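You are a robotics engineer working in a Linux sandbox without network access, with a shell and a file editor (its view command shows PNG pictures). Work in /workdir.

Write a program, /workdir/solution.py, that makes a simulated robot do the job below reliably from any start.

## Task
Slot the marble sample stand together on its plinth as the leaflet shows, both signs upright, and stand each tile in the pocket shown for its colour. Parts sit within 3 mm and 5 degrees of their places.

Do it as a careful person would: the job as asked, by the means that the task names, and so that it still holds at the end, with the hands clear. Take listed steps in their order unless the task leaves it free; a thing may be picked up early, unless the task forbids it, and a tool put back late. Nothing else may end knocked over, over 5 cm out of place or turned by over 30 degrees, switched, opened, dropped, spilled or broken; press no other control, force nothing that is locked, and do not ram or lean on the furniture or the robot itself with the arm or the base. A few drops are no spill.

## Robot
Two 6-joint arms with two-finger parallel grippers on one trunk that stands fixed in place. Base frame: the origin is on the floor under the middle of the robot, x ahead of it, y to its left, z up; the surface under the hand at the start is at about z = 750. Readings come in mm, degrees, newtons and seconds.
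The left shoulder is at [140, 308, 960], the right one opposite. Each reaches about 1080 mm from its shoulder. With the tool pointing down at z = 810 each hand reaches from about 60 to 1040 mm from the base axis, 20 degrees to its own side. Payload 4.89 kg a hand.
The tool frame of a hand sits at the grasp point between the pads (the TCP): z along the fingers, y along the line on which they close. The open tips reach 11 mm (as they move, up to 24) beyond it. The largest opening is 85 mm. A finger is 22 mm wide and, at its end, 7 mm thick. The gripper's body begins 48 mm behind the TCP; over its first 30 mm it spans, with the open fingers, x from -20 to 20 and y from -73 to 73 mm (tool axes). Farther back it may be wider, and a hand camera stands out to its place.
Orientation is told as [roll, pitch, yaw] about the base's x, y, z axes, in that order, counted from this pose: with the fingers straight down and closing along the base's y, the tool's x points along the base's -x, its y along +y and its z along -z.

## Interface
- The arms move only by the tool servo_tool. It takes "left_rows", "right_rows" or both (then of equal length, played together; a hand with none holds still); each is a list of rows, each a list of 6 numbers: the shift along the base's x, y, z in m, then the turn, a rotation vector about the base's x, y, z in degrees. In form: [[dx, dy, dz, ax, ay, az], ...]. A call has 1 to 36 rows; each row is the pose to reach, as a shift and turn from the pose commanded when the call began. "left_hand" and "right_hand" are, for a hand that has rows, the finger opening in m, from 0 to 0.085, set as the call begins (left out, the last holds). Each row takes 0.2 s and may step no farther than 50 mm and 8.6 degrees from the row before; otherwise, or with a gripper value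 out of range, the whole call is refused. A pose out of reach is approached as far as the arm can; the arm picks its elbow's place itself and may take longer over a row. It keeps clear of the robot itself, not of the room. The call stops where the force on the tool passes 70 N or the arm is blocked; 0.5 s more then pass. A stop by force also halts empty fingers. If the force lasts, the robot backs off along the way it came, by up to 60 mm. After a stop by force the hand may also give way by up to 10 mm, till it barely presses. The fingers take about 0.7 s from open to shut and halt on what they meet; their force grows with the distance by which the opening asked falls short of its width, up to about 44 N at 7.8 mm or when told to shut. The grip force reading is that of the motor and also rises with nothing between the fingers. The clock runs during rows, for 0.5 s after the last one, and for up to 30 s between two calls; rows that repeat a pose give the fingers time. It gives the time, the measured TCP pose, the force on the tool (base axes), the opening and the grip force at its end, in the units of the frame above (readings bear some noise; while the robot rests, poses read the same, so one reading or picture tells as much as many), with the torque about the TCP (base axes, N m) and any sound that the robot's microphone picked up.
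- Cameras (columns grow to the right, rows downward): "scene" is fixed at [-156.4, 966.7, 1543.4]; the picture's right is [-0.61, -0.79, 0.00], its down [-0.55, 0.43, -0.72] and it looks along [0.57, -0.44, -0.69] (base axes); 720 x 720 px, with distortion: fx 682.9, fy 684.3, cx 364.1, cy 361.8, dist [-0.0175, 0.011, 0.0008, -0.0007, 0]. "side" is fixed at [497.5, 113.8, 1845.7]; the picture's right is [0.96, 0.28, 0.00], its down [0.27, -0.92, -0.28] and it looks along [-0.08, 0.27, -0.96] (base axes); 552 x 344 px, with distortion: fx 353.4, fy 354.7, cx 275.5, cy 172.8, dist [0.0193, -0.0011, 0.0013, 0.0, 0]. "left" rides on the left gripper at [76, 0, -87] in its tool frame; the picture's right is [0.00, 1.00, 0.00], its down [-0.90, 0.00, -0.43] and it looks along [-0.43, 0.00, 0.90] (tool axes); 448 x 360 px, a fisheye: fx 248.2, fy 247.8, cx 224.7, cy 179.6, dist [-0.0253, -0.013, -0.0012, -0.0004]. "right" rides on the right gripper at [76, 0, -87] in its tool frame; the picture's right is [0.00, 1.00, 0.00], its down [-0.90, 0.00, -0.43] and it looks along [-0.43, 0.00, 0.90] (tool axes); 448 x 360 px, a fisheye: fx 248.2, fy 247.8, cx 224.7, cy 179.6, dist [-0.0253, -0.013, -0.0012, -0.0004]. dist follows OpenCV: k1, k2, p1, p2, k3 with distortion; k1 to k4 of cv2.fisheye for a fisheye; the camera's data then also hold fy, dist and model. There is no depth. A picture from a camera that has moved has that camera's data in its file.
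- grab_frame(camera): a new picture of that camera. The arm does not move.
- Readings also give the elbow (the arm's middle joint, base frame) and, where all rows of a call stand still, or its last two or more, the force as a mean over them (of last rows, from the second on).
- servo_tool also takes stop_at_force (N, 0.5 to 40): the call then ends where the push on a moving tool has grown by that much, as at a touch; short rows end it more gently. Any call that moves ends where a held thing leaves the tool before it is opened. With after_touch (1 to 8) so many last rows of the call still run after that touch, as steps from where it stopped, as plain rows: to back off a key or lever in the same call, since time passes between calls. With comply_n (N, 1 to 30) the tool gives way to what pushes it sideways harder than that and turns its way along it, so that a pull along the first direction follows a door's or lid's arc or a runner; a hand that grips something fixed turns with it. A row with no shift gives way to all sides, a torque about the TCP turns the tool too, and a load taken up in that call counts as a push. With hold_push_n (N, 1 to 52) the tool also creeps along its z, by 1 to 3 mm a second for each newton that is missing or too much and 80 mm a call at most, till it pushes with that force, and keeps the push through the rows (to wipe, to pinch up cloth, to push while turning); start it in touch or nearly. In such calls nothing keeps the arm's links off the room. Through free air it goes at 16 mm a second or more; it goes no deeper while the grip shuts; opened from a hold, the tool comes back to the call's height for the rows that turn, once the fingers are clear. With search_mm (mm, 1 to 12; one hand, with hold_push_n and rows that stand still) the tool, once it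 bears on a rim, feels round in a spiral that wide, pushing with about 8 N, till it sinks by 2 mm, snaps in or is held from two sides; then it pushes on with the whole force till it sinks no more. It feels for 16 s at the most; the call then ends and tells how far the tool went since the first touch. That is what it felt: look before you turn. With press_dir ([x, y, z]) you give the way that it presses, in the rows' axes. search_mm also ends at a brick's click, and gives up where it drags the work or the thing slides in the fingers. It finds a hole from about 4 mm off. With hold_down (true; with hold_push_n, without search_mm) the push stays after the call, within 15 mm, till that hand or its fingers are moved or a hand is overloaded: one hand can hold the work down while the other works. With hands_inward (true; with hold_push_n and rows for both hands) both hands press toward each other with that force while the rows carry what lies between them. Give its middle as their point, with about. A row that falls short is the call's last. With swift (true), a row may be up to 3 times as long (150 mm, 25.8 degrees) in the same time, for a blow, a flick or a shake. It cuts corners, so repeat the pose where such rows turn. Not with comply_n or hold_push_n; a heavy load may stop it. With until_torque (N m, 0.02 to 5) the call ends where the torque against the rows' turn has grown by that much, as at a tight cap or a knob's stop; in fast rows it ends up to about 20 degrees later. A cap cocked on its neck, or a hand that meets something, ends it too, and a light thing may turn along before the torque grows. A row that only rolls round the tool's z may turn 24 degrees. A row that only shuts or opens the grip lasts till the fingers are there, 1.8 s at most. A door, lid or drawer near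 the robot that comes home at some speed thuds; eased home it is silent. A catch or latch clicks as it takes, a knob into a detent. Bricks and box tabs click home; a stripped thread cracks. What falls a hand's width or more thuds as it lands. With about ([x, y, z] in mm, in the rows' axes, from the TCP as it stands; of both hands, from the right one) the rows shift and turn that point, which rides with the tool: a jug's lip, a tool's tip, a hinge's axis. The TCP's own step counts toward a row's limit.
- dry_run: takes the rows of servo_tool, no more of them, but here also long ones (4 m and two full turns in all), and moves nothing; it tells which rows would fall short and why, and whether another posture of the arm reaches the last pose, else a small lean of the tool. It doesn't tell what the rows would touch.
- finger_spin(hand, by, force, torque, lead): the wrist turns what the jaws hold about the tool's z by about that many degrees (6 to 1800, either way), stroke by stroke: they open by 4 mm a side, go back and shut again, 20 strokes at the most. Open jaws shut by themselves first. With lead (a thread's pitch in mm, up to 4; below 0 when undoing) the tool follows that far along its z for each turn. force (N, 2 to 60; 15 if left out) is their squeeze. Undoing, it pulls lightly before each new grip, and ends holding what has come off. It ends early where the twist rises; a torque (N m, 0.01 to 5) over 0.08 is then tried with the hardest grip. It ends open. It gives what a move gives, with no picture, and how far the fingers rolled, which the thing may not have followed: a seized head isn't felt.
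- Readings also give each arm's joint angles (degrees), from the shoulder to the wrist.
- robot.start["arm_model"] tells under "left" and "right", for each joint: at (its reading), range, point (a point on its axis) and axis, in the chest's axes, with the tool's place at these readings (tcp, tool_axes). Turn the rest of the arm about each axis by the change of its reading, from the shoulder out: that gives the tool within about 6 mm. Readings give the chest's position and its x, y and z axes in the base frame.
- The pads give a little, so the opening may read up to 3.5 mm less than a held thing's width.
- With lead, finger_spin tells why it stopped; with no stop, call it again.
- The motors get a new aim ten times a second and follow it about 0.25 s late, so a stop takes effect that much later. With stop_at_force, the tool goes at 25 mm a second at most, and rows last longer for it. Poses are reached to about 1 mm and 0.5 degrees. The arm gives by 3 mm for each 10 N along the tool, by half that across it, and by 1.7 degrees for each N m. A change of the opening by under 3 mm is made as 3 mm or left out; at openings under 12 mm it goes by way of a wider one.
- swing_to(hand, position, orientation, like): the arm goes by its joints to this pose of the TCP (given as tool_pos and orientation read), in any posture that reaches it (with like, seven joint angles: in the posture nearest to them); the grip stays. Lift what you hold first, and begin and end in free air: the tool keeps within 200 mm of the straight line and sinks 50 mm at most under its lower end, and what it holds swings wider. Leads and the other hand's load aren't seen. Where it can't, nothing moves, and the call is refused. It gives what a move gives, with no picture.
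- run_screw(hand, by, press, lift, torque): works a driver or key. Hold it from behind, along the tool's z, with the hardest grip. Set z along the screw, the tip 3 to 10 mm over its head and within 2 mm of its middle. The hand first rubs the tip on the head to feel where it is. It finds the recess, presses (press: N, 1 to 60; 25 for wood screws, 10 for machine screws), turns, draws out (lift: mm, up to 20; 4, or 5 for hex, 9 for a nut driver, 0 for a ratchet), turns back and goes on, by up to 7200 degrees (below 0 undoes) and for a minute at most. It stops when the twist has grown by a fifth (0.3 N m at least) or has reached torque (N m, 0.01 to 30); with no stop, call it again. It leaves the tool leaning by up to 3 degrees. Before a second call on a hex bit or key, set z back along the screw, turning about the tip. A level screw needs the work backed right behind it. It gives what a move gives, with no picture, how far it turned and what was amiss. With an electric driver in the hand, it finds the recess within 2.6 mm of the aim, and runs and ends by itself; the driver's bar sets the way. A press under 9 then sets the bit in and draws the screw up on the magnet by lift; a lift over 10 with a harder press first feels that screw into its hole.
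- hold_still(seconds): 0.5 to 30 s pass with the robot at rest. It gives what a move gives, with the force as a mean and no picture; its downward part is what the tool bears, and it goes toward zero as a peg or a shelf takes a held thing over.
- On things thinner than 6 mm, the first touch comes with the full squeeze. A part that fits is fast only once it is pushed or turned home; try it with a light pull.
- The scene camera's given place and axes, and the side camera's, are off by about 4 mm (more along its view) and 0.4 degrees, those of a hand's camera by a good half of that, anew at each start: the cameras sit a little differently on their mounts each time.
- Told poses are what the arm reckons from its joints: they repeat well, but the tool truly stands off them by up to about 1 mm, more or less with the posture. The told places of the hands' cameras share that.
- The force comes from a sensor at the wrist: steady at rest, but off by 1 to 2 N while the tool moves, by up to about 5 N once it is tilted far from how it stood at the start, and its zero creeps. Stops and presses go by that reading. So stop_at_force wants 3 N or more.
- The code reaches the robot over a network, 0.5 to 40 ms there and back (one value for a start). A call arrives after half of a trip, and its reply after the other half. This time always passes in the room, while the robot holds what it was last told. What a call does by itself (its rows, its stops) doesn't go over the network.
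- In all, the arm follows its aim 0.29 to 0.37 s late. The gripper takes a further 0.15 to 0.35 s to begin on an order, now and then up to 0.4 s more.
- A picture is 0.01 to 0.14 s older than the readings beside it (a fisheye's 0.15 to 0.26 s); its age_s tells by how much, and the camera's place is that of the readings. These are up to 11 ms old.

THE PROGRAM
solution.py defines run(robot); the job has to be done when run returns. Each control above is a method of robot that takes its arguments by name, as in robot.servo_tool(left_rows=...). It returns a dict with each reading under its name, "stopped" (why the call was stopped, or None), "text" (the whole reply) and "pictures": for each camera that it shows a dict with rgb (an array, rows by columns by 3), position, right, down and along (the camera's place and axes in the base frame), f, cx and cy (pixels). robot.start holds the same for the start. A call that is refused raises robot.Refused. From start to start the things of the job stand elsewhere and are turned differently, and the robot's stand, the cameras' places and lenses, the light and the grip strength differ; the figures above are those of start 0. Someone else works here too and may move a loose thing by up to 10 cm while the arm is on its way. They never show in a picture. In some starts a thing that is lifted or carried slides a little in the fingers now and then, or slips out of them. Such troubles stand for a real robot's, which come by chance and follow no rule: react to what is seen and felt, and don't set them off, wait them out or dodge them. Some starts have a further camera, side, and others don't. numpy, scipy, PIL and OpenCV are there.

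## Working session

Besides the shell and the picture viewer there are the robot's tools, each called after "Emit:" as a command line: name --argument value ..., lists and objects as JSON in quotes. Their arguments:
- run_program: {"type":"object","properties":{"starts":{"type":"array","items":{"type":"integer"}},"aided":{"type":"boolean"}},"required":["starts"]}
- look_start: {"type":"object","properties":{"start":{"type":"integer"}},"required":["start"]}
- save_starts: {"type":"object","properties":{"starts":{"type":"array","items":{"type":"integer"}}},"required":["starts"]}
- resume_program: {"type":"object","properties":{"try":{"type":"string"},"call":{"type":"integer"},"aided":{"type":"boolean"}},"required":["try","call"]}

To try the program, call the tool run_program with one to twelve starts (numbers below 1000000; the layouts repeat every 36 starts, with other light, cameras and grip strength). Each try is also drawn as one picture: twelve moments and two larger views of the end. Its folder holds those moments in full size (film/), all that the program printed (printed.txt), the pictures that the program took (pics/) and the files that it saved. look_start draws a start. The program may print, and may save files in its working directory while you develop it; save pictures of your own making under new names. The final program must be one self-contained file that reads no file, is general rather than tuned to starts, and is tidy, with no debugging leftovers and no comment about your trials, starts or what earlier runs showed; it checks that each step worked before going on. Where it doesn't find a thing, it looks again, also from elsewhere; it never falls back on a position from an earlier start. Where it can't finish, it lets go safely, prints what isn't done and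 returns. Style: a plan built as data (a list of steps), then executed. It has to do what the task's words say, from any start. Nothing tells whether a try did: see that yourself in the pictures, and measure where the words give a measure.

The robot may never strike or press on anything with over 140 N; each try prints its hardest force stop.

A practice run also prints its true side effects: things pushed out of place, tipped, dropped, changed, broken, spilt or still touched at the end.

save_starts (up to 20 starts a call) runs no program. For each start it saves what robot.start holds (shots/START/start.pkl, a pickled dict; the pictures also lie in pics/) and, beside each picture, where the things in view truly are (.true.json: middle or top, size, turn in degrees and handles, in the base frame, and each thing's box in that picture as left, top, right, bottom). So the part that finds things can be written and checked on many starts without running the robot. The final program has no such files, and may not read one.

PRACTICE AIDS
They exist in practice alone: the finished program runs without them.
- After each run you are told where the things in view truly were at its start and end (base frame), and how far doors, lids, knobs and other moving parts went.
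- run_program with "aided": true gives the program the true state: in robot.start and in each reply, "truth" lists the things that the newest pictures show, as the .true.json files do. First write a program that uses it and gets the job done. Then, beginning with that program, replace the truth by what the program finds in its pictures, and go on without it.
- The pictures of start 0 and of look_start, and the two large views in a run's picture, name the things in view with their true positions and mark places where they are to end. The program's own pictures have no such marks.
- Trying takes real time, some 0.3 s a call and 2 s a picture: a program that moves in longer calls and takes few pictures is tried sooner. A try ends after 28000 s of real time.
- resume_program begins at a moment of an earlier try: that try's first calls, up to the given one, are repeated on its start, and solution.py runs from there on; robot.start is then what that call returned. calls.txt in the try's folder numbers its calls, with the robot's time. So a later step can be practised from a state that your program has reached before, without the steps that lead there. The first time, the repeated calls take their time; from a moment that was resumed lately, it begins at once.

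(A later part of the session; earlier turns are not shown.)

```bash
cd /workdir && ls && ls -d runs/009_* runs/012_* runs/013_* && wc -l src/*.py && cat _m.py
```

```text
_a.py
_b.py
_c.py
_m.py
base.py
build.py
dev_log.py
dev_run.py
dev_survey.py
dev_x.py
ed.py
env.sh
lib.py
m1.pkl
m1.py
m2.py
m3.py
m4.py
m5.py
m6.py
meas.py
mock.py
nt.sh
ov.py
pics
planes.py
runs
shots
show.py
solution.py
src
src_ctx4
start0
t1.py
tr.py
v
runs/009_start11
runs/009_start27
runs/009_start3
runs/009_start30
runs/012_start1
runs/012_start17
runs/013_start17
  212 src/a_geom.py
  161 src/b_parts.py
  169 src/c_arm.py
  369 src/d_vision.py
  149 src/e_world.py
  318 src/f_scout.py
  177 src/g_grips.py
   38 src/h_plan.py
  223 src/i_work.py
   16 src/j_run.py
 1832 total
# runs the executor on a kinematic mock, with vision switched off
from mock import *
exec(open('dev_log.py').read()); exec(open('dev_run.py').read())
s=int(sys.argv[1]); w,L=load(9,s); rb=Mock(s); instrument(rb); w.robot=rb
for a in w.arms: a.robot=rb; rb.arms[a.name].pose=a.pose; a.aim=a.pose
S=Scout(w); V=[view_of(w,L,k,False) for k in range(len(L['views']))][:10]
for a in w.arms: a.pose=a.aim
F=room(s); S.find(w.trays,[(V,apply(F,(k*295,-70,0)),100) for k in (-1,1)])
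p=w.parts[0]; p.local[2,3]=754
World.look=lambda s,a:V[0]
for n in ('confirm','measure','follow_held','follow_stand','fit_stand'): setattr(Scout,n,lambda *a:None)
Scout.check_seat=lambda *a:True
f=Fitter(w,S); old=rb.servo_tool
def sv(**k):
    r=old(**k); h='left' if 'left_rows' in k else 'right'
    if h+'_hand' in k and not any(k[h+'_rows'][0]) and len(k[h+'_rows'])==1 and 1000*k[h+'_hand']<f.w: r[h+'_grip_width']=rb.rep[h+'_grip_width']=f.w
    r['time']=rb.t; rb.now=rb.t; return r
rb.servo_tool=sv
def ch(self,r,step): f.w=r[1].width; print(step.label,describe(r[1],r[0],w),round(rb.t),rb.calls)
spy(Fitter,'choose',ch)
plan=make_plan(COLOURS)
for st in plan: f.fit(st)
print(f.review(plan)); f.withdraw(); print(rb.t)
```

```bash
cd /workdir && cat src/a_geom.py src/b_parts.py src/c_arm.py
```

```text
import copy
import itertools
from dataclasses import dataclass
from functools import cache, cached_property

import cv2
import numpy as np
from scipy.optimize import least_squares, linear_sum_assignment
from scipy.spatial import cKDTree
from scipy.spatial.transform import Rotation

# ---------------------------------------------------------------- geometry (mm, degrees)

X, Y, Z = np.eye(3)


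def unit(v):
    return v / (np.linalg.norm(v, axis=-1, keepdims=True) + 1e-12)


def dot(a, b):
    return np.einsum('...i,...i->...', a, b)


def angle_between(a, b):
    return np.degrees(np.arccos(np.clip(dot(a, b), -1, 1)))


def turn(vector):
    """Rotation matrix of a rotation vector, or of many."""
    return Rotation.from_rotvec(np.array(vector, float), degrees=True).as_matrix()


def turn_of(matrix):
    """Rotation vector of a rotation matrix."""
    return Rotation.from_matrix(matrix[:3, :3]).as_rotvec(degrees=True)


def frame(position=(0, 0, 0), rotation=np.eye(3)):
    pose = np.zeros(np.broadcast_shapes(np.shape(position)[:-1], rotation.shape[:-2]) + (4, 4))
    pose[..., :3, :3], pose[..., :3, 3], pose[..., 3, 3] = rotation, position, 1
    return pose


def inverse(pose):
    return frame(-pose[:3, :3].T @ pose[:3, 3], pose[:3, :3].T)


def apply(pose, points):
    return np.asarray(points, float) @ pose[:3, :3].T + pose[:3, 3]


def shifted(pose, shift):
    return frame(pose[..., :3, 3] + shift, pose[..., :3, :3])


def gap(a, b):
    """Distance and angle between two poses."""
    cosine = (np.trace(a[:3, :3].T @ b[:3, :3]) - 1) / 2
    return np.linalg.norm(a[:3, 3] - b[:3, 3]), np.degrees(np.arccos(np.clip(cosine, -1, 1)))


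def blend(a, b, share):
    return frame(a[:3, 3] + share * (b[:3, 3] - a[:3, 3]),
                 turn(share * turn_of(b[:3, :3] @ a[:3, :3].T)) @ a[:3, :3])


def nudged(pose, points, shifts):
    """The pose after two points on either side of its origin are shifted a little, all in its own axes."""
    axis = points[1] - points[0]
    return pose @ frame(shifts.mean(axis=0), turn(np.degrees(np.cross(axis, shifts[1] - shifts[0])) / dot(axis, axis)))


def box(size, centre=(0, 0, 0)):
    return np.array([np.subtract(centre, np.divide(size, 2)), np.add(centre, np.divide(size, 2))])


def span(x, y, z):
    return np.array([x, y, z], float).T


class Shape:
    """A solid made of boxes with box-shaped cuts, sampled along its edges and faces.

    Rounded edges draw its outline in by about rounding.
    """

    def __init__(self, solids, cuts=(), step=3.0, rounding=0.05):
        every, self.step, self.rounding = np.array([*solids, *cuts]), step, rounding
        self.bounds = np.array([np.min(solids, axis=(0, 1)), np.max(solids, axis=(0, 1))])
        self.centre = self.bounds.mean(axis=0)
        self.size = self.bounds[1] - self.bounds[0]
        self.corners = np.array(list(itertools.product(*self.bounds.T)))
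        self.grid = [np.unique(np.clip(every[:, :, k], *self.bounds[:, k]).round(4)) for k in range(3)]
        middles = np.stack(np.meshgrid(*[(g[1:] + g[:-1]) / 2 for g in self.grid], indexing='ij'), axis=-1)
        inside = ((middles[..., None, :] > every[:, 0]) & (middles[..., None, :] < every[:, 1])).all(axis=-1)
        self.cells = inside[..., :len(solids)].any(axis=-1) & ~inside[..., len(solids):].any(axis=-1)
        self.boxes = self._merge_cells()
        self.points, self.tangents, self.normals, self.lines = self._sample_edges(step)
        self.skin, self.skin_normals = self._sample_faces(2 * step)

    def _merge_cells(self):
        left, boxes = self.cells.copy(), []
        while left.any():
            low = np.argwhere(left)[0]
            high = low + 1
            for k in np.argsort(self.size):
                while high[k] < left.shape[k] and self.cells[tuple(map(slice, low, high + np.eye(3, dtype=int)[k]))].all():
                    high[k] += 1
            left[tuple(map(slice, low, high))] = False
            boxes.append([[g[i] for g, i in zip(self.grid, end)] for end in (low, high)])
        return np.array(boxes)

    def _sample_edges(self, step):
        points, tangents, normals, lines, axes = [], [], [], [], np.eye(3)
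        for k in range(3):
            i, j = (k + 1) % 3, (k + 2) % 3
            cells = np.pad(self.cells.transpose(i, j, k), ((1, 1), (1, 1), (0, 0)))
            for a, b in np.ndindex(len(self.grid[i]), len(self.grid[j])):
                around = cells[a:a + 2, b:b + 2].reshape(4, -1)
                start = 0
                for filled, run in itertools.groupby(map(tuple, around.T)):
                    end = start + len(list(run))
                    if sum(filled) == 1:
                        low, high = self.grid[k][start], self.grid[k][end]
                        count = max(1, round((high - low) / step))
                        corner = filled.index(True)
                        lines += [len(lines)] * count
                        for along in low + (np.arange(count) + 0.5) * (high - low) / count:
                            points.append(self.grid[i][a] * axes[i] + self.grid[j][b] * axes[j] + along * axes[k])
                            tangents.append(axes[k])
                            normals.append([axes[i] * (1 - 2 * (corner // 2)), axes[j] * (1 - 2 * (corner % 2))])
                    start = end
        return np.array(points), np.array(tangents), np.array(normals), np.array(lines)

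    def _sample_faces(self, step):
        points, normals = [], []
        counts = np.maximum(1, np.round(self.size / step)).astype(int)
        lines = [low + (np.arange(n) + 0.5) * size / n for low, size, n in zip(self.bounds[0], self.size, counts)]
        for k, sign in itertools.product(range(3), (-1, 1)):
            sheet = np.stack(np.meshgrid(*lines[:k], self.grid[k], *lines[k + 1:]), axis=-1).reshape(-1, 3)
            normal = sign * np.eye(3)[k]
            sheet = sheet[self.contains(sheet - 0.01 * normal) & ~self.contains(sheet + 0.01 * normal)]
            points.append(sheet)
            normals.append(np.tile(normal, (len(sheet), 1)))
        return np.vstack(points), np.vstack(normals)

    def contains(self, points):
        return ((points[:, None] >= self.boxes[:, 0]) & (points[:, None] <= self.boxes[:, 1])).all(axis=2).any(axis=1)


def blocks(boxes, pose=np.eye(4), margin=0.0):
    """Oriented boxes, each as its middle, its three axes and its half sizes."""
    boxes = np.asarray(boxes, float)
    axes = np.broadcast_to(pose[:3, :3].T, (len(boxes), 3, 3))
    return np.concatenate([apply(pose, boxes.mean(axis=1))[:, None], axes,
                           (boxes[:, 1:] - boxes[:, :1]) / 2 + margin], axis=1)


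def beam(start, end, width, height, across):
    """An oriented box along a line, or many."""
    start, end, across = np.broadcast_arrays(start, end, across)
    along, length = unit(end - start), np.linalg.norm(end - start, axis=-1)
    half = np.stack(np.broadcast_arrays(length, width, height), axis=-1) / 2
    return np.stack([(start + end) / 2, along, across, np.cross(along, across), half], axis=-2)


def moved(solids, poses):
    """The oriented boxes taken to a pose, or to each of many."""
    turned = solids[..., :4, :] @ np.swapaxes(poses[..., None, :3, :3], -1, -2)
    turned[..., 0, :] += poses[..., None, :3, 3]
    return np.concatenate([turned, np.broadcast_to(solids[..., 4:, :], turned[..., :1, :].shape)], axis=-2)


def extents(solids):
    return (np.abs(solids[..., 1:4, :]) * solids[..., 4, :, None]).sum(axis=-2)


def clearance(moving, fixed, sweep=(0, 0, 0), limit=10.0):
    """For each set of moving boxes, the least room (up to limit) from the fixed ones while it shifts by sweep."""
    shape, count = moving.shape[:-3], moving.shape[-3]
    sweep = np.repeat(np.broadcast_to(sweep, shape + (3,)).reshape(-1, 3), count, axis=0)
    moving = moving.reshape(-1, 5, 3)
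    middles, reach, sizes = moving[:, 0] + sweep / 2, extents(moving) + np.abs(sweep) / 2 + limit, extents(fixed)
    near = np.ones((len(moving), len(fixed)), bool)
    for k in range(3):
        near &= np.abs(fixed[:, 0, k] - middles[:, k, None]) < reach[:, k, None] + sizes[:, k]
    i, j = np.nonzero(near)

    def room(axes):
        spare = np.abs(axes @ (fixed[j, 0] - middles[i])[..., None]) - np.abs(axes @ sweep[i, :, None]) / 2
        for solids in (moving[i], fixed[j]):
            spare -= np.abs(axes @ solids[:, 1:4].transpose(0, 2, 1)) @ solids[:, 4, :, None]
        lengths = np.sqrt(dot(axes, axes))
        return np.where(lengths > 1e-3, spare[..., 0] / (lengths + 1e-9), -np.inf).max(axis=1)

    rooms = room(np.hstack([moving[i, 1:4], fixed[j, 1:4]]))
    i, j, rooms = i[rooms < limit], j[rooms < limit], rooms[rooms < limit]
    way = unit(sweep[i, None])
    crossed = np.cross(np.hstack([moving[i, 1:4], way])[:, :, None], np.hstack([fixed[j, 1:4], way])[:, None])
    least = np.full(len(moving) // count, float(limit))
    np.minimum.at(least, i // count, np.maximum(rooms, room(crossed.reshape(-1, 16, 3))))
    return least.reshape(shape)


def hidden(solids, eye, points):
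    """Which of the points the oriented boxes hide from the eye."""
    axes, sizes = solids[:, 1:4].transpose(1, 0, 2), solids[:, 4].T[..., None] - 0.02
    scale = 1 / (np.float32(axes) @ np.float32(points - eye).T + 1e-9)
    middle, half = np.float32(dot(axes, solids[:, 0] - eye))[..., None] * scale, np.float32(sizes) * np.abs(scale)
    enter, leave = (middle - half).max(axis=0), (middle + half).min(axis=0)
    return ((enter < leave) & (leave > 0) & (enter < 0.998)).any(axis=0)
# ---------------------------------------------------------------- the kit
# Every part has its origin in the middle of its foot: x to the right, y to the back, z up.

TABLE_Z = 750.0
PLAY = 1.2
PLINTH_TOP, SIDE_SLOT, PLATE_SLOT, POCKET, NOTCH = 20.0, 12.0, 10.0, 13.0, 8.0
TRAY_TOP, TRAY_SLOT = 12.0, 8.0
IN_SLOT = (TRAY_TOP - TRAY_SLOT,)
SIDE_X, SIDE_Y, PLATE_Y = 108.0, 5.75, -64.75
SEATS = [(-44.0, 24.0), (-8.0, 48.0), (28.0, 72.0)]
FORK = (53.5, 136.0)
POCKETS_X = (-66.0, 0.0, 66.0)
CHART_SCALE, LEAFLET_LEAN, LEAFLET_FOOT = 0.465, 60.0, 8.0


def standing(size, x=0.0, y=0.0, z=0.0):
    return box(size, (x, y, z + size[2] / 2))


def notches():
    return [standing((10 + PLAY, 30, NOTCH), x) for x in (-SIDE_X, SIDE_X)]


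def leaflet_shape():
    """The sheet, with its view from above as a flat relief whose middle is the origin."""
    rows = [y + SIDE_Y for y, _ in SEATS]
    chart = [standing((260, 146.5, 0.4))] + [standing((244, 22, 0.8), 0, y) for y in rows]
    tiles = [standing((55, 13, 1), x, y, 0.4) for y in rows for x in POCKETS_X]
    return Shape([span((-314, 106), (-45, 252), (-0.5, 0)), *CHART_SCALE * np.array(chart)], CHART_SCALE * np.array(tiles))


@dataclass(eq=False)
class Kind:
    """A part's shape and colour, half turns that leave it the same, where to hold it, and how high it comes in the kit."""
    shape: Shape
    colour: tuple
    flips: tuple = ()
    holds: tuple = ()
    levels: tuple = (0,)
    stance: tuple = (0, 0, 0)

    @cached_property
    def symmetries(self):
        middle = frame(self.shape.centre)
        return [np.eye(4)] + [middle @ frame(rotation=turn(180 * axis)) @ inverse(middle) for axis in self.flips]

    @cached_property
    def attitudes(self):
        """The part's poses on a level surface at the origin, the upright one first."""
        rotations = turn([self.stance, 90 * X, -90 * X, 180 * X, 90 * Y, -90 * Y])
        return [frame((*-(r @ self.shape.centre)[:2], -(self.shape.corners @ r[2]).min()), r) for r in rotations]

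    @cached_property
    def rests(self):
        """The attitudes that look different from each other."""
        poses = []
        for pose in self.attitudes:
            if not any(np.allclose((pose @ symmetry)[2, :3], p[2, :3]) for symmetry in self.symmetries for p in poses):
                poses.append(pose)
        return poses

    @cached_property
    def pivot(self):
        """The centre of mass."""
        boxes = self.shape.boxes
        return np.average(boxes.mean(axis=1), axis=0, weights=np.prod(boxes[:, 1] - boxes[:, 0], axis=1))

    @cached_property
    def stands(self):
        """The attitudes in which the part stands by itself, each with the lean that would tip it."""
        found = []
        for pose in self.attitudes:
            points, middle = apply(pose, self.shape.points), apply(pose, self.pivot)
            foot = points[points[:, 2] < 0.01, :2] - middle[:2]
            found.append((pose, np.degrees(np.arctan2(min(*foot.max(axis=0), *-foot.min(axis=0)), middle[2]))))
        return [(pose, tipping) for pose, tipping in found if tipping > 3]


PLINTH = Kind(
    Shape([standing((260, 146.5, PLINTH_TOP))],
          [standing((10 + PLAY, 125 + PLAY, SIDE_SLOT), x, SIDE_Y, PLINTH_TOP - SIDE_SLOT) for x in (-SIDE_X, SIDE_X)]
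          + [standing((90 + PLAY, 5 + PLAY, PLATE_SLOT), 0, PLATE_Y, PLINTH_TOP - PLATE_SLOT)], rounding=0.12),
    colour=(86, 92, 87))
PLATE = Kind(
    Shape([standing((90, 5, 26))], step=2), colour=(100, 74, 22), flips=(Z,), levels=IN_SLOT,
    holds=[(Y, [(x, 0, z) for x in (-30, -15, 0, 15, 30) for z in (9, 13, 17)]),
           (Z, [(x, y, 13) for x in (-25, 0, 25) for y in (-8, -2, 2, 8)])])
SIDE = Kind(
    Shape([span((-5, 5), (front, 62.5), (0, top)) for front, top in ((-62.5, 32), (-26, 56), (10, 80), (44.5, 150))],
          [standing((12, 22 + PLAY, 150), 0, y, z) for y, z in SEATS] + [standing((12, 6 + PLAY, 50), 0, *FORK)],
          rounding=0.22),
    colour=(60, 39, 22), levels=IN_SLOT,
    holds=[(X, [(0, 26, 50), (0, 14, 52), (0, 0, 30), (0, -10, 28), (0, 45, 55), (0, 45, 35),
                (0, 53.5, 120), (0, 53.5, 100), (0, 57, 120), (0, 50, 120), (0, 57, 90), (0, 50, 90)]),
           (Y, [(x, 53.5, z) for x in (-3, 3, -8, 8) for z in (95, 120)])])
RAIL = Kind(
    Shape([standing((244, 22, 25))],
          [standing((54 + PLAY, 12 + PLAY, POCKET), x, 0, 25 - POCKET) for x in POCKETS_X] + notches()),
    colour=(140, 118, 74), flips=(Z,), levels=(TRAY_TOP, TRAY_TOP + 3),
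    holds=[(Y, [(x, 0, z) for x in (-85, -60, -30, 0, 30, 60, 85) for z in (8, 12.5, 17)]),
           (Z, [(x, y, 12.5) for x in (-60, -33, 33, 60) for y in (-3, 0, 3)])])
HEADER = Kind(
    Shape([standing((244, 6, 50))], notches()), colour=(36, 46, 30), flips=(Z,), levels=IN_SLOT,
    holds=[(Y, [(x, 0, z) for x in (-85, -60, -35, 0, 35, 60, 85) for z in (18, 25, 32)]),
           (Z, [(x, y, 25) for x in (-60, -30, 30, 60) for y in (-8, -2, 2, 8)])])
TILE_SHAPE = Shape([standing((54, 12, 60))], step=2, rounding=0.38)
TILE_HOLDS = [(X, [(0, y, z) for y in (-3, 0, 3) for z in (12, 15, 24, 30, 36, 45, 48)]),
              (Y, [(0, 0, z) for z in (20, 30, 40)])]
TILES = {name: Kind(TILE_SHAPE, colour, (X, Y, Z), TILE_HOLDS, IN_SLOT) for name, colour in {
    'white': (160, 145, 122), 'pink': (175, 125, 110), 'yellow': (165, 132, 36),
    'red': (112, 40, 26), 'green': (46, 90, 56), 'blue': (54, 74, 105),
    'orange': (150, 80, 25), 'purple': (82, 56, 86), 'black': (42, 41, 33)}.items()}
TRAYS = [Kind(Shape([standing((260, depth, TRAY_TOP))], step=6), colour=(125, 97, 55), flips=(Z,)) for depth in (298, 282)]
LEAFLET = Kind(leaflet_shape(), colour=(150, 132, 108), levels=(LEAFLET_FOOT,), stance=LEAFLET_LEAN * X)


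@dataclass(eq=False)
class Thing:
    """A body with its pose, told from its parent: the plinth, a hand, or nothing for the base frame."""
    name: str
    kind: Kind = None
    local: np.ndarray = None
    parent: object = None
    shown: np.ndarray = None
    last_seen: np.ndarray = None

    @property
    def known(self):
        return self.local is not None and getattr(self.parent, 'known', True)

    @property
    def pose(self):
        return self.local if self.parent is None else self.parent.pose @ self.local

    @property
    def centre(self):
        return apply(self.pose, self.kind.shape.centre)

    @property
    def heights(self):
        return apply(self.pose, self.kind.shape.corners)[:, 2]

    @property
    def solids(self):
        return blocks(self.kind.shape.boxes, self.pose)

    @property
    def floor(self):
        """The height below which a loose part may be hidden in a slot of its tray."""
        sunk = self.kind.holds and self.parent is None and np.ptp(self.heights) > 2 * TRAY_SLOT
        return self.heights.min() + TRAY_SLOT + 1 if sunk else 0.0

    def near(self, other, distance):
        sizes = sum(np.linalg.norm(thing.kind.shape.size) for thing in (self, other))
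        return np.linalg.norm(self.centre - other.centre) < distance + sizes / 2

    def put(self, pose, parent=None):
        self.parent, self.local = parent, pose if parent is None else inverse(parent.pose) @ pose

    def forget(self):
        self.last_seen, self.local, self.parent = self.centre, None, None
# ---------------------------------------------------------------- the arms

UPPER_ARM, FOREARM, WRIST_OFFSET, WRIST_LINK, HAND_LENGTH = 425.0, 392.0, 134.0, 100.0, 242.0
LONGEST_SPAN, WIDEST_ROLL, FULL_OPENING = 804.0, 171.0, 85.0
TOOL_DOWN = np.diag([-1.0, 1.0, -1.0])
CAMERA_MOUNT = frame((76, 0, -87), turn(-25.5 * Y) @ turn(90 * Z))


class Trouble(Exception):
    """A move that cannot be made or did not go as planned."""


class NoWay(Trouble):
    """No safe path was found; nothing has been touched."""


class Changed(Trouble):
    """Things are no longer as they were when the move was planned."""


def tip_reach(opening):
    """How far the finger tips stand beyond the TCP."""
    return np.sqrt(57.5 ** 2 - (opening / 2 - 5.7) ** 2) - 33


@cache
def gripper(opening, caution=1.0):
    """The hand as oriented boxes in the tool frame, its camera last; caution scales the room kept round them."""
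    inner, tip = opening / 2, tip_reach(opening)
    solids = []
    for sign in (-1, 1):
        def finger(x, near, far, back, front, margin):
            return blocks([span((-x, x), sorted((sign * (inner + near), sign * (inner + far))),
                                (tip - back, tip - front))], margin=margin * caution)[0]

        def link(start, end, width, thickness, margin):
            return beam((0, sign * start[0], start[1]), (0, sign * end[0], end[1]),
                        width + 2 * margin * caution, thickness + 2 * margin * caution, X)

        solids += [finger(11, 0, 7.5, 37.5, 0, 0.9), finger(7.5, 7.5, 13.5, 42, 5, 0.9),
                   link((inner + 9, tip - 7.5), (inner + 27.5, tip - 49.5), 15, 10, 0.9),
                   link((inner + 8, tip - 40), (14, -60), 39, 14, 1.5),
                   link((inner + 24, tip - 44), (60 + inner / 8, -76), 28, 16, 2)]
    body = [span((-20, 20), (-35, 35), (-78, -48)), span((-20, 20), (-73, 73), (-90, -64)),
            span((-32, 32), (-55, 55), (-105, -78)), span((-57, -32), (-20, 20), (-122, -82)),
            span((-42, 42), (-42, 42), (-300, -100)), span((38, 100), (-18, 18), (-135, -100)),
            span((70, 100), (-18, 18), (-120, -80))]
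    return np.vstack([solids, blocks(body, margin=4 * caution)])


def line(start, end, step=45.0, angle=8.0):
    """Rows along the straight way between two poses, without the first."""
    distance, rotation = gap(start, end)
    count = int(max(1, np.ceil(distance / step), np.ceil(rotation / angle)))
    return [blend(start, end, k / count) for k in range(1, count + 1)]


def swing(start, end, long_way):
    """Rows between two poses that tilt the tool directly and roll it one way round or the other."""
    axis = np.cross(start[:3, 2], end[:3, 2])
    tilt = unit(axis) * np.degrees(np.arctan2(np.linalg.norm(axis), start[:3, 2] @ end[:3, 2]))
    roll = turn_of((turn(tilt) @ start[:3, :3]).T @ end[:3, :3])[2]
    roll -= np.copysign(360, roll) * long_way
    shift = end[:3, 3] - start[:3, 3]
    count = int(max(1, np.ceil(np.linalg.norm(shift) / 42), np.ceil(np.hypot(np.linalg.norm(tilt), roll) / 7.2)))
    shares = np.arange(1, count + 1)[:, None] / count
    return list(frame(start[:3, 3] + shares * shift, turn(shares * tilt) @ start[:3, :3] @ turn(shares * roll * Z)))


class Arm:
    """One arm: its kinematics, its latest readings and the pose last commanded (aim)."""

    def __init__(self, robot, name):
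        self.robot, self.name = robot, name
        self.base = np.add(robot.start['arm_model'][name]['point'][0], robot.start['chest position'])
        self.outward = 1 if name == 'left' else -1
        self.home = frame(self.base + (400, -self.outward * WRIST_OFFSET, 140), TOOL_DOWN)
        self.camera = Thing('camera', local=CAMERA_MOUNT, parent=self)
        self.balance, self.calibrated, self.holding = np.ones(3), False, 0.0
        self.read(robot.start)
        self.aim = self.pose

    def read(self, reply):
        def reading(key):
            return np.array(reply[f'{self.name}_{key}'], float)

        rotation = Rotation.from_euler('xyz', reading('orientation'), degrees=True).as_matrix() @ TOOL_DOWN
        self.pose = frame(reading('tool_pos'), rotation)
        self.force, self.moment = reading('contact_force'), reading('moment')
        self.opening = float(np.clip(reading('grip_width'), 0, FULL_OPENING))

    def posture(self, poses):
        """Inverse kinematics with the elbow up, for one tool pose or many."""
        way = poses[..., :3, 2]
        wrist = poses[..., :3, 3] - HAND_LENGTH * way - self.base
        radius = np.maximum(np.hypot(wrist[..., 0], wrist[..., 1]), WRIST_OFFSET)
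        azimuth = np.arctan2(wrist[..., 1], wrist[..., 0]) + self.outward * np.arcsin(WRIST_OFFSET / radius)
        out = np.stack([np.cos(azimuth), np.sin(azimuth), 0 * azimuth], axis=-1)
        across = np.cross(Z, out)
        link = unit(np.cross(way, across))
        knuckle = wrist - WRIST_LINK * link
        ahead, up = dot(knuckle, out), knuckle[..., 2]
        stretch = np.hypot(ahead, up)
        opened = np.arccos(np.clip((UPPER_ARM ** 2 + stretch ** 2 - FOREARM ** 2) / (2 * UPPER_ARM * stretch), -1, 1))
        shoulder = np.arctan2(ahead, up) - opened
        elbow = UPPER_ARM * (np.sin(shoulder)[..., None] * out + np.cos(shoulder)[..., None] * Z)
        forearm = np.arctan2(ahead - dot(elbow, out), up - elbow[..., 2])
        return dict(out=out, across=across, link=link, knuckle=knuckle, elbow=elbow, stretch=stretch, ahead=ahead,
                    bend=np.degrees(forearm - np.arctan2(-link[..., 2], dot(link, out))),
                    lean=np.degrees(np.arcsin(np.clip(dot(way, across), -1, 1))),
                    roll=np.degrees(np.arctan2(dot(np.cross(link, poses[..., :3, 0]), way),
                                               -dot(link, poses[..., :3, 0]))))

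    def slack(self, poses):
        """How far the poses are from the arm's limits, roughly in degrees; below zero they are out of reach."""
        p = self.posture(poses)
        return np.min([(LONGEST_SPAN - p['stretch']) / 3, (p['stretch'] - 170) / 3, (p['ahead'] - 90) / 3,
                       WIDEST_ROLL - np.abs(p['roll']), 62 - np.abs(p['lean']), p['bend'] + 10, 215 - p['bend']], axis=0)

    def within_reach(self, poses):
        """The poses, drawn in toward the shoulder where the arm is too short for them."""
        for _ in range(3):
            p = self.posture(poses)
            farthest = np.sqrt(np.maximum((LONGEST_SPAN - 1) ** 2 - p['knuckle'][..., 2] ** 2, 0))
            poses = shifted(poses, -np.maximum(p['ahead'] - farthest, 0)[..., None] * p['out'])
        return poses

    def links(self, poses, margin=8.0):
        """The elbow's half of the upper arm, the forearm and the two wrist housings as oriented boxes."""
        p = self.posture(poses)
        across, link, elbow, knuckle = p['across'], p['link'], self.base + p['elbow'], self.base + p['knuckle']
        aside, past = -self.outward * WRIST_OFFSET * across, 55 * unit(p['elbow'])
        parts = [((self.base + elbow) / 2 + aside, elbow + aside + past, 120, across), (elbow, knuckle - aside, 86, across),
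                 (knuckle - 1.4 * aside, knuckle, 80, link), (knuckle - 55 * link, knuckle + WRIST_LINK * link, 80, across)]
        return np.stack([beam(a, b, size + 2 * margin, size + 2 * margin, side) for a, b, size, side in parts], axis=-3)

    def solids(self, poses, hand):
        return np.concatenate([moved(hand, poses), self.links(poses)], axis=-3)

    def play(self, poses, opening=None, rest=0, **options):
        """Goes through the poses, one a row, and rests for so many rows; tells why it was stopped, if it was."""
        poses = list(poses) or [self.aim]
        poses += [poses[-1]] * rest
        if opening is not None:
            options[f'{self.name}_hand'] = float(np.clip(opening, 0, FULL_OPENING)) / 1000
        while poses:
            count = next((k for k, pose in enumerate(poses[:36]) if gap(self.aim, pose)[1] > 100), 36)
            rows = np.array([[*(pose[:3, 3] - self.aim[:3, 3]).round(1) / 1000,
                              *turn_of(pose[:3, :3] @ self.aim[:3, :3].T).round(2)] for pose in poses[:count]])
            poses = poses[count:]
            reply = self.robot.servo_tool(**{f'{self.name}_rows': rows.tolist()}, **options)
            options.pop(f'{self.name}_hand', None)
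            self.read(reply)
            self.aim = frame(self.aim[:3, 3] + 1000 * rows[-1, :3], turn(rows[-1, 3:]) @ self.aim[:3, :3])
            if reply['stopped']:
                self.aim = self.pose
                return reply['stopped']
        return None

    def go(self, poses, opening=None, rest=0, **options):
        """Like play, where any stop is trouble."""
        stopped = self.play(poses, opening, rest, **options)
        if stopped:
            raise Trouble(f'the {self.name} arm was stopped: {stopped}')

    def settle(self):
        """In free air, draws the tracked aim toward what is measured, so that errors don't pile up."""
        distance, angle = gap(self.aim, self.pose)
        self.aim = blend(self.aim, self.pose, 0.2 if distance < 1.5 and angle < 0.8 else 1.0)
```

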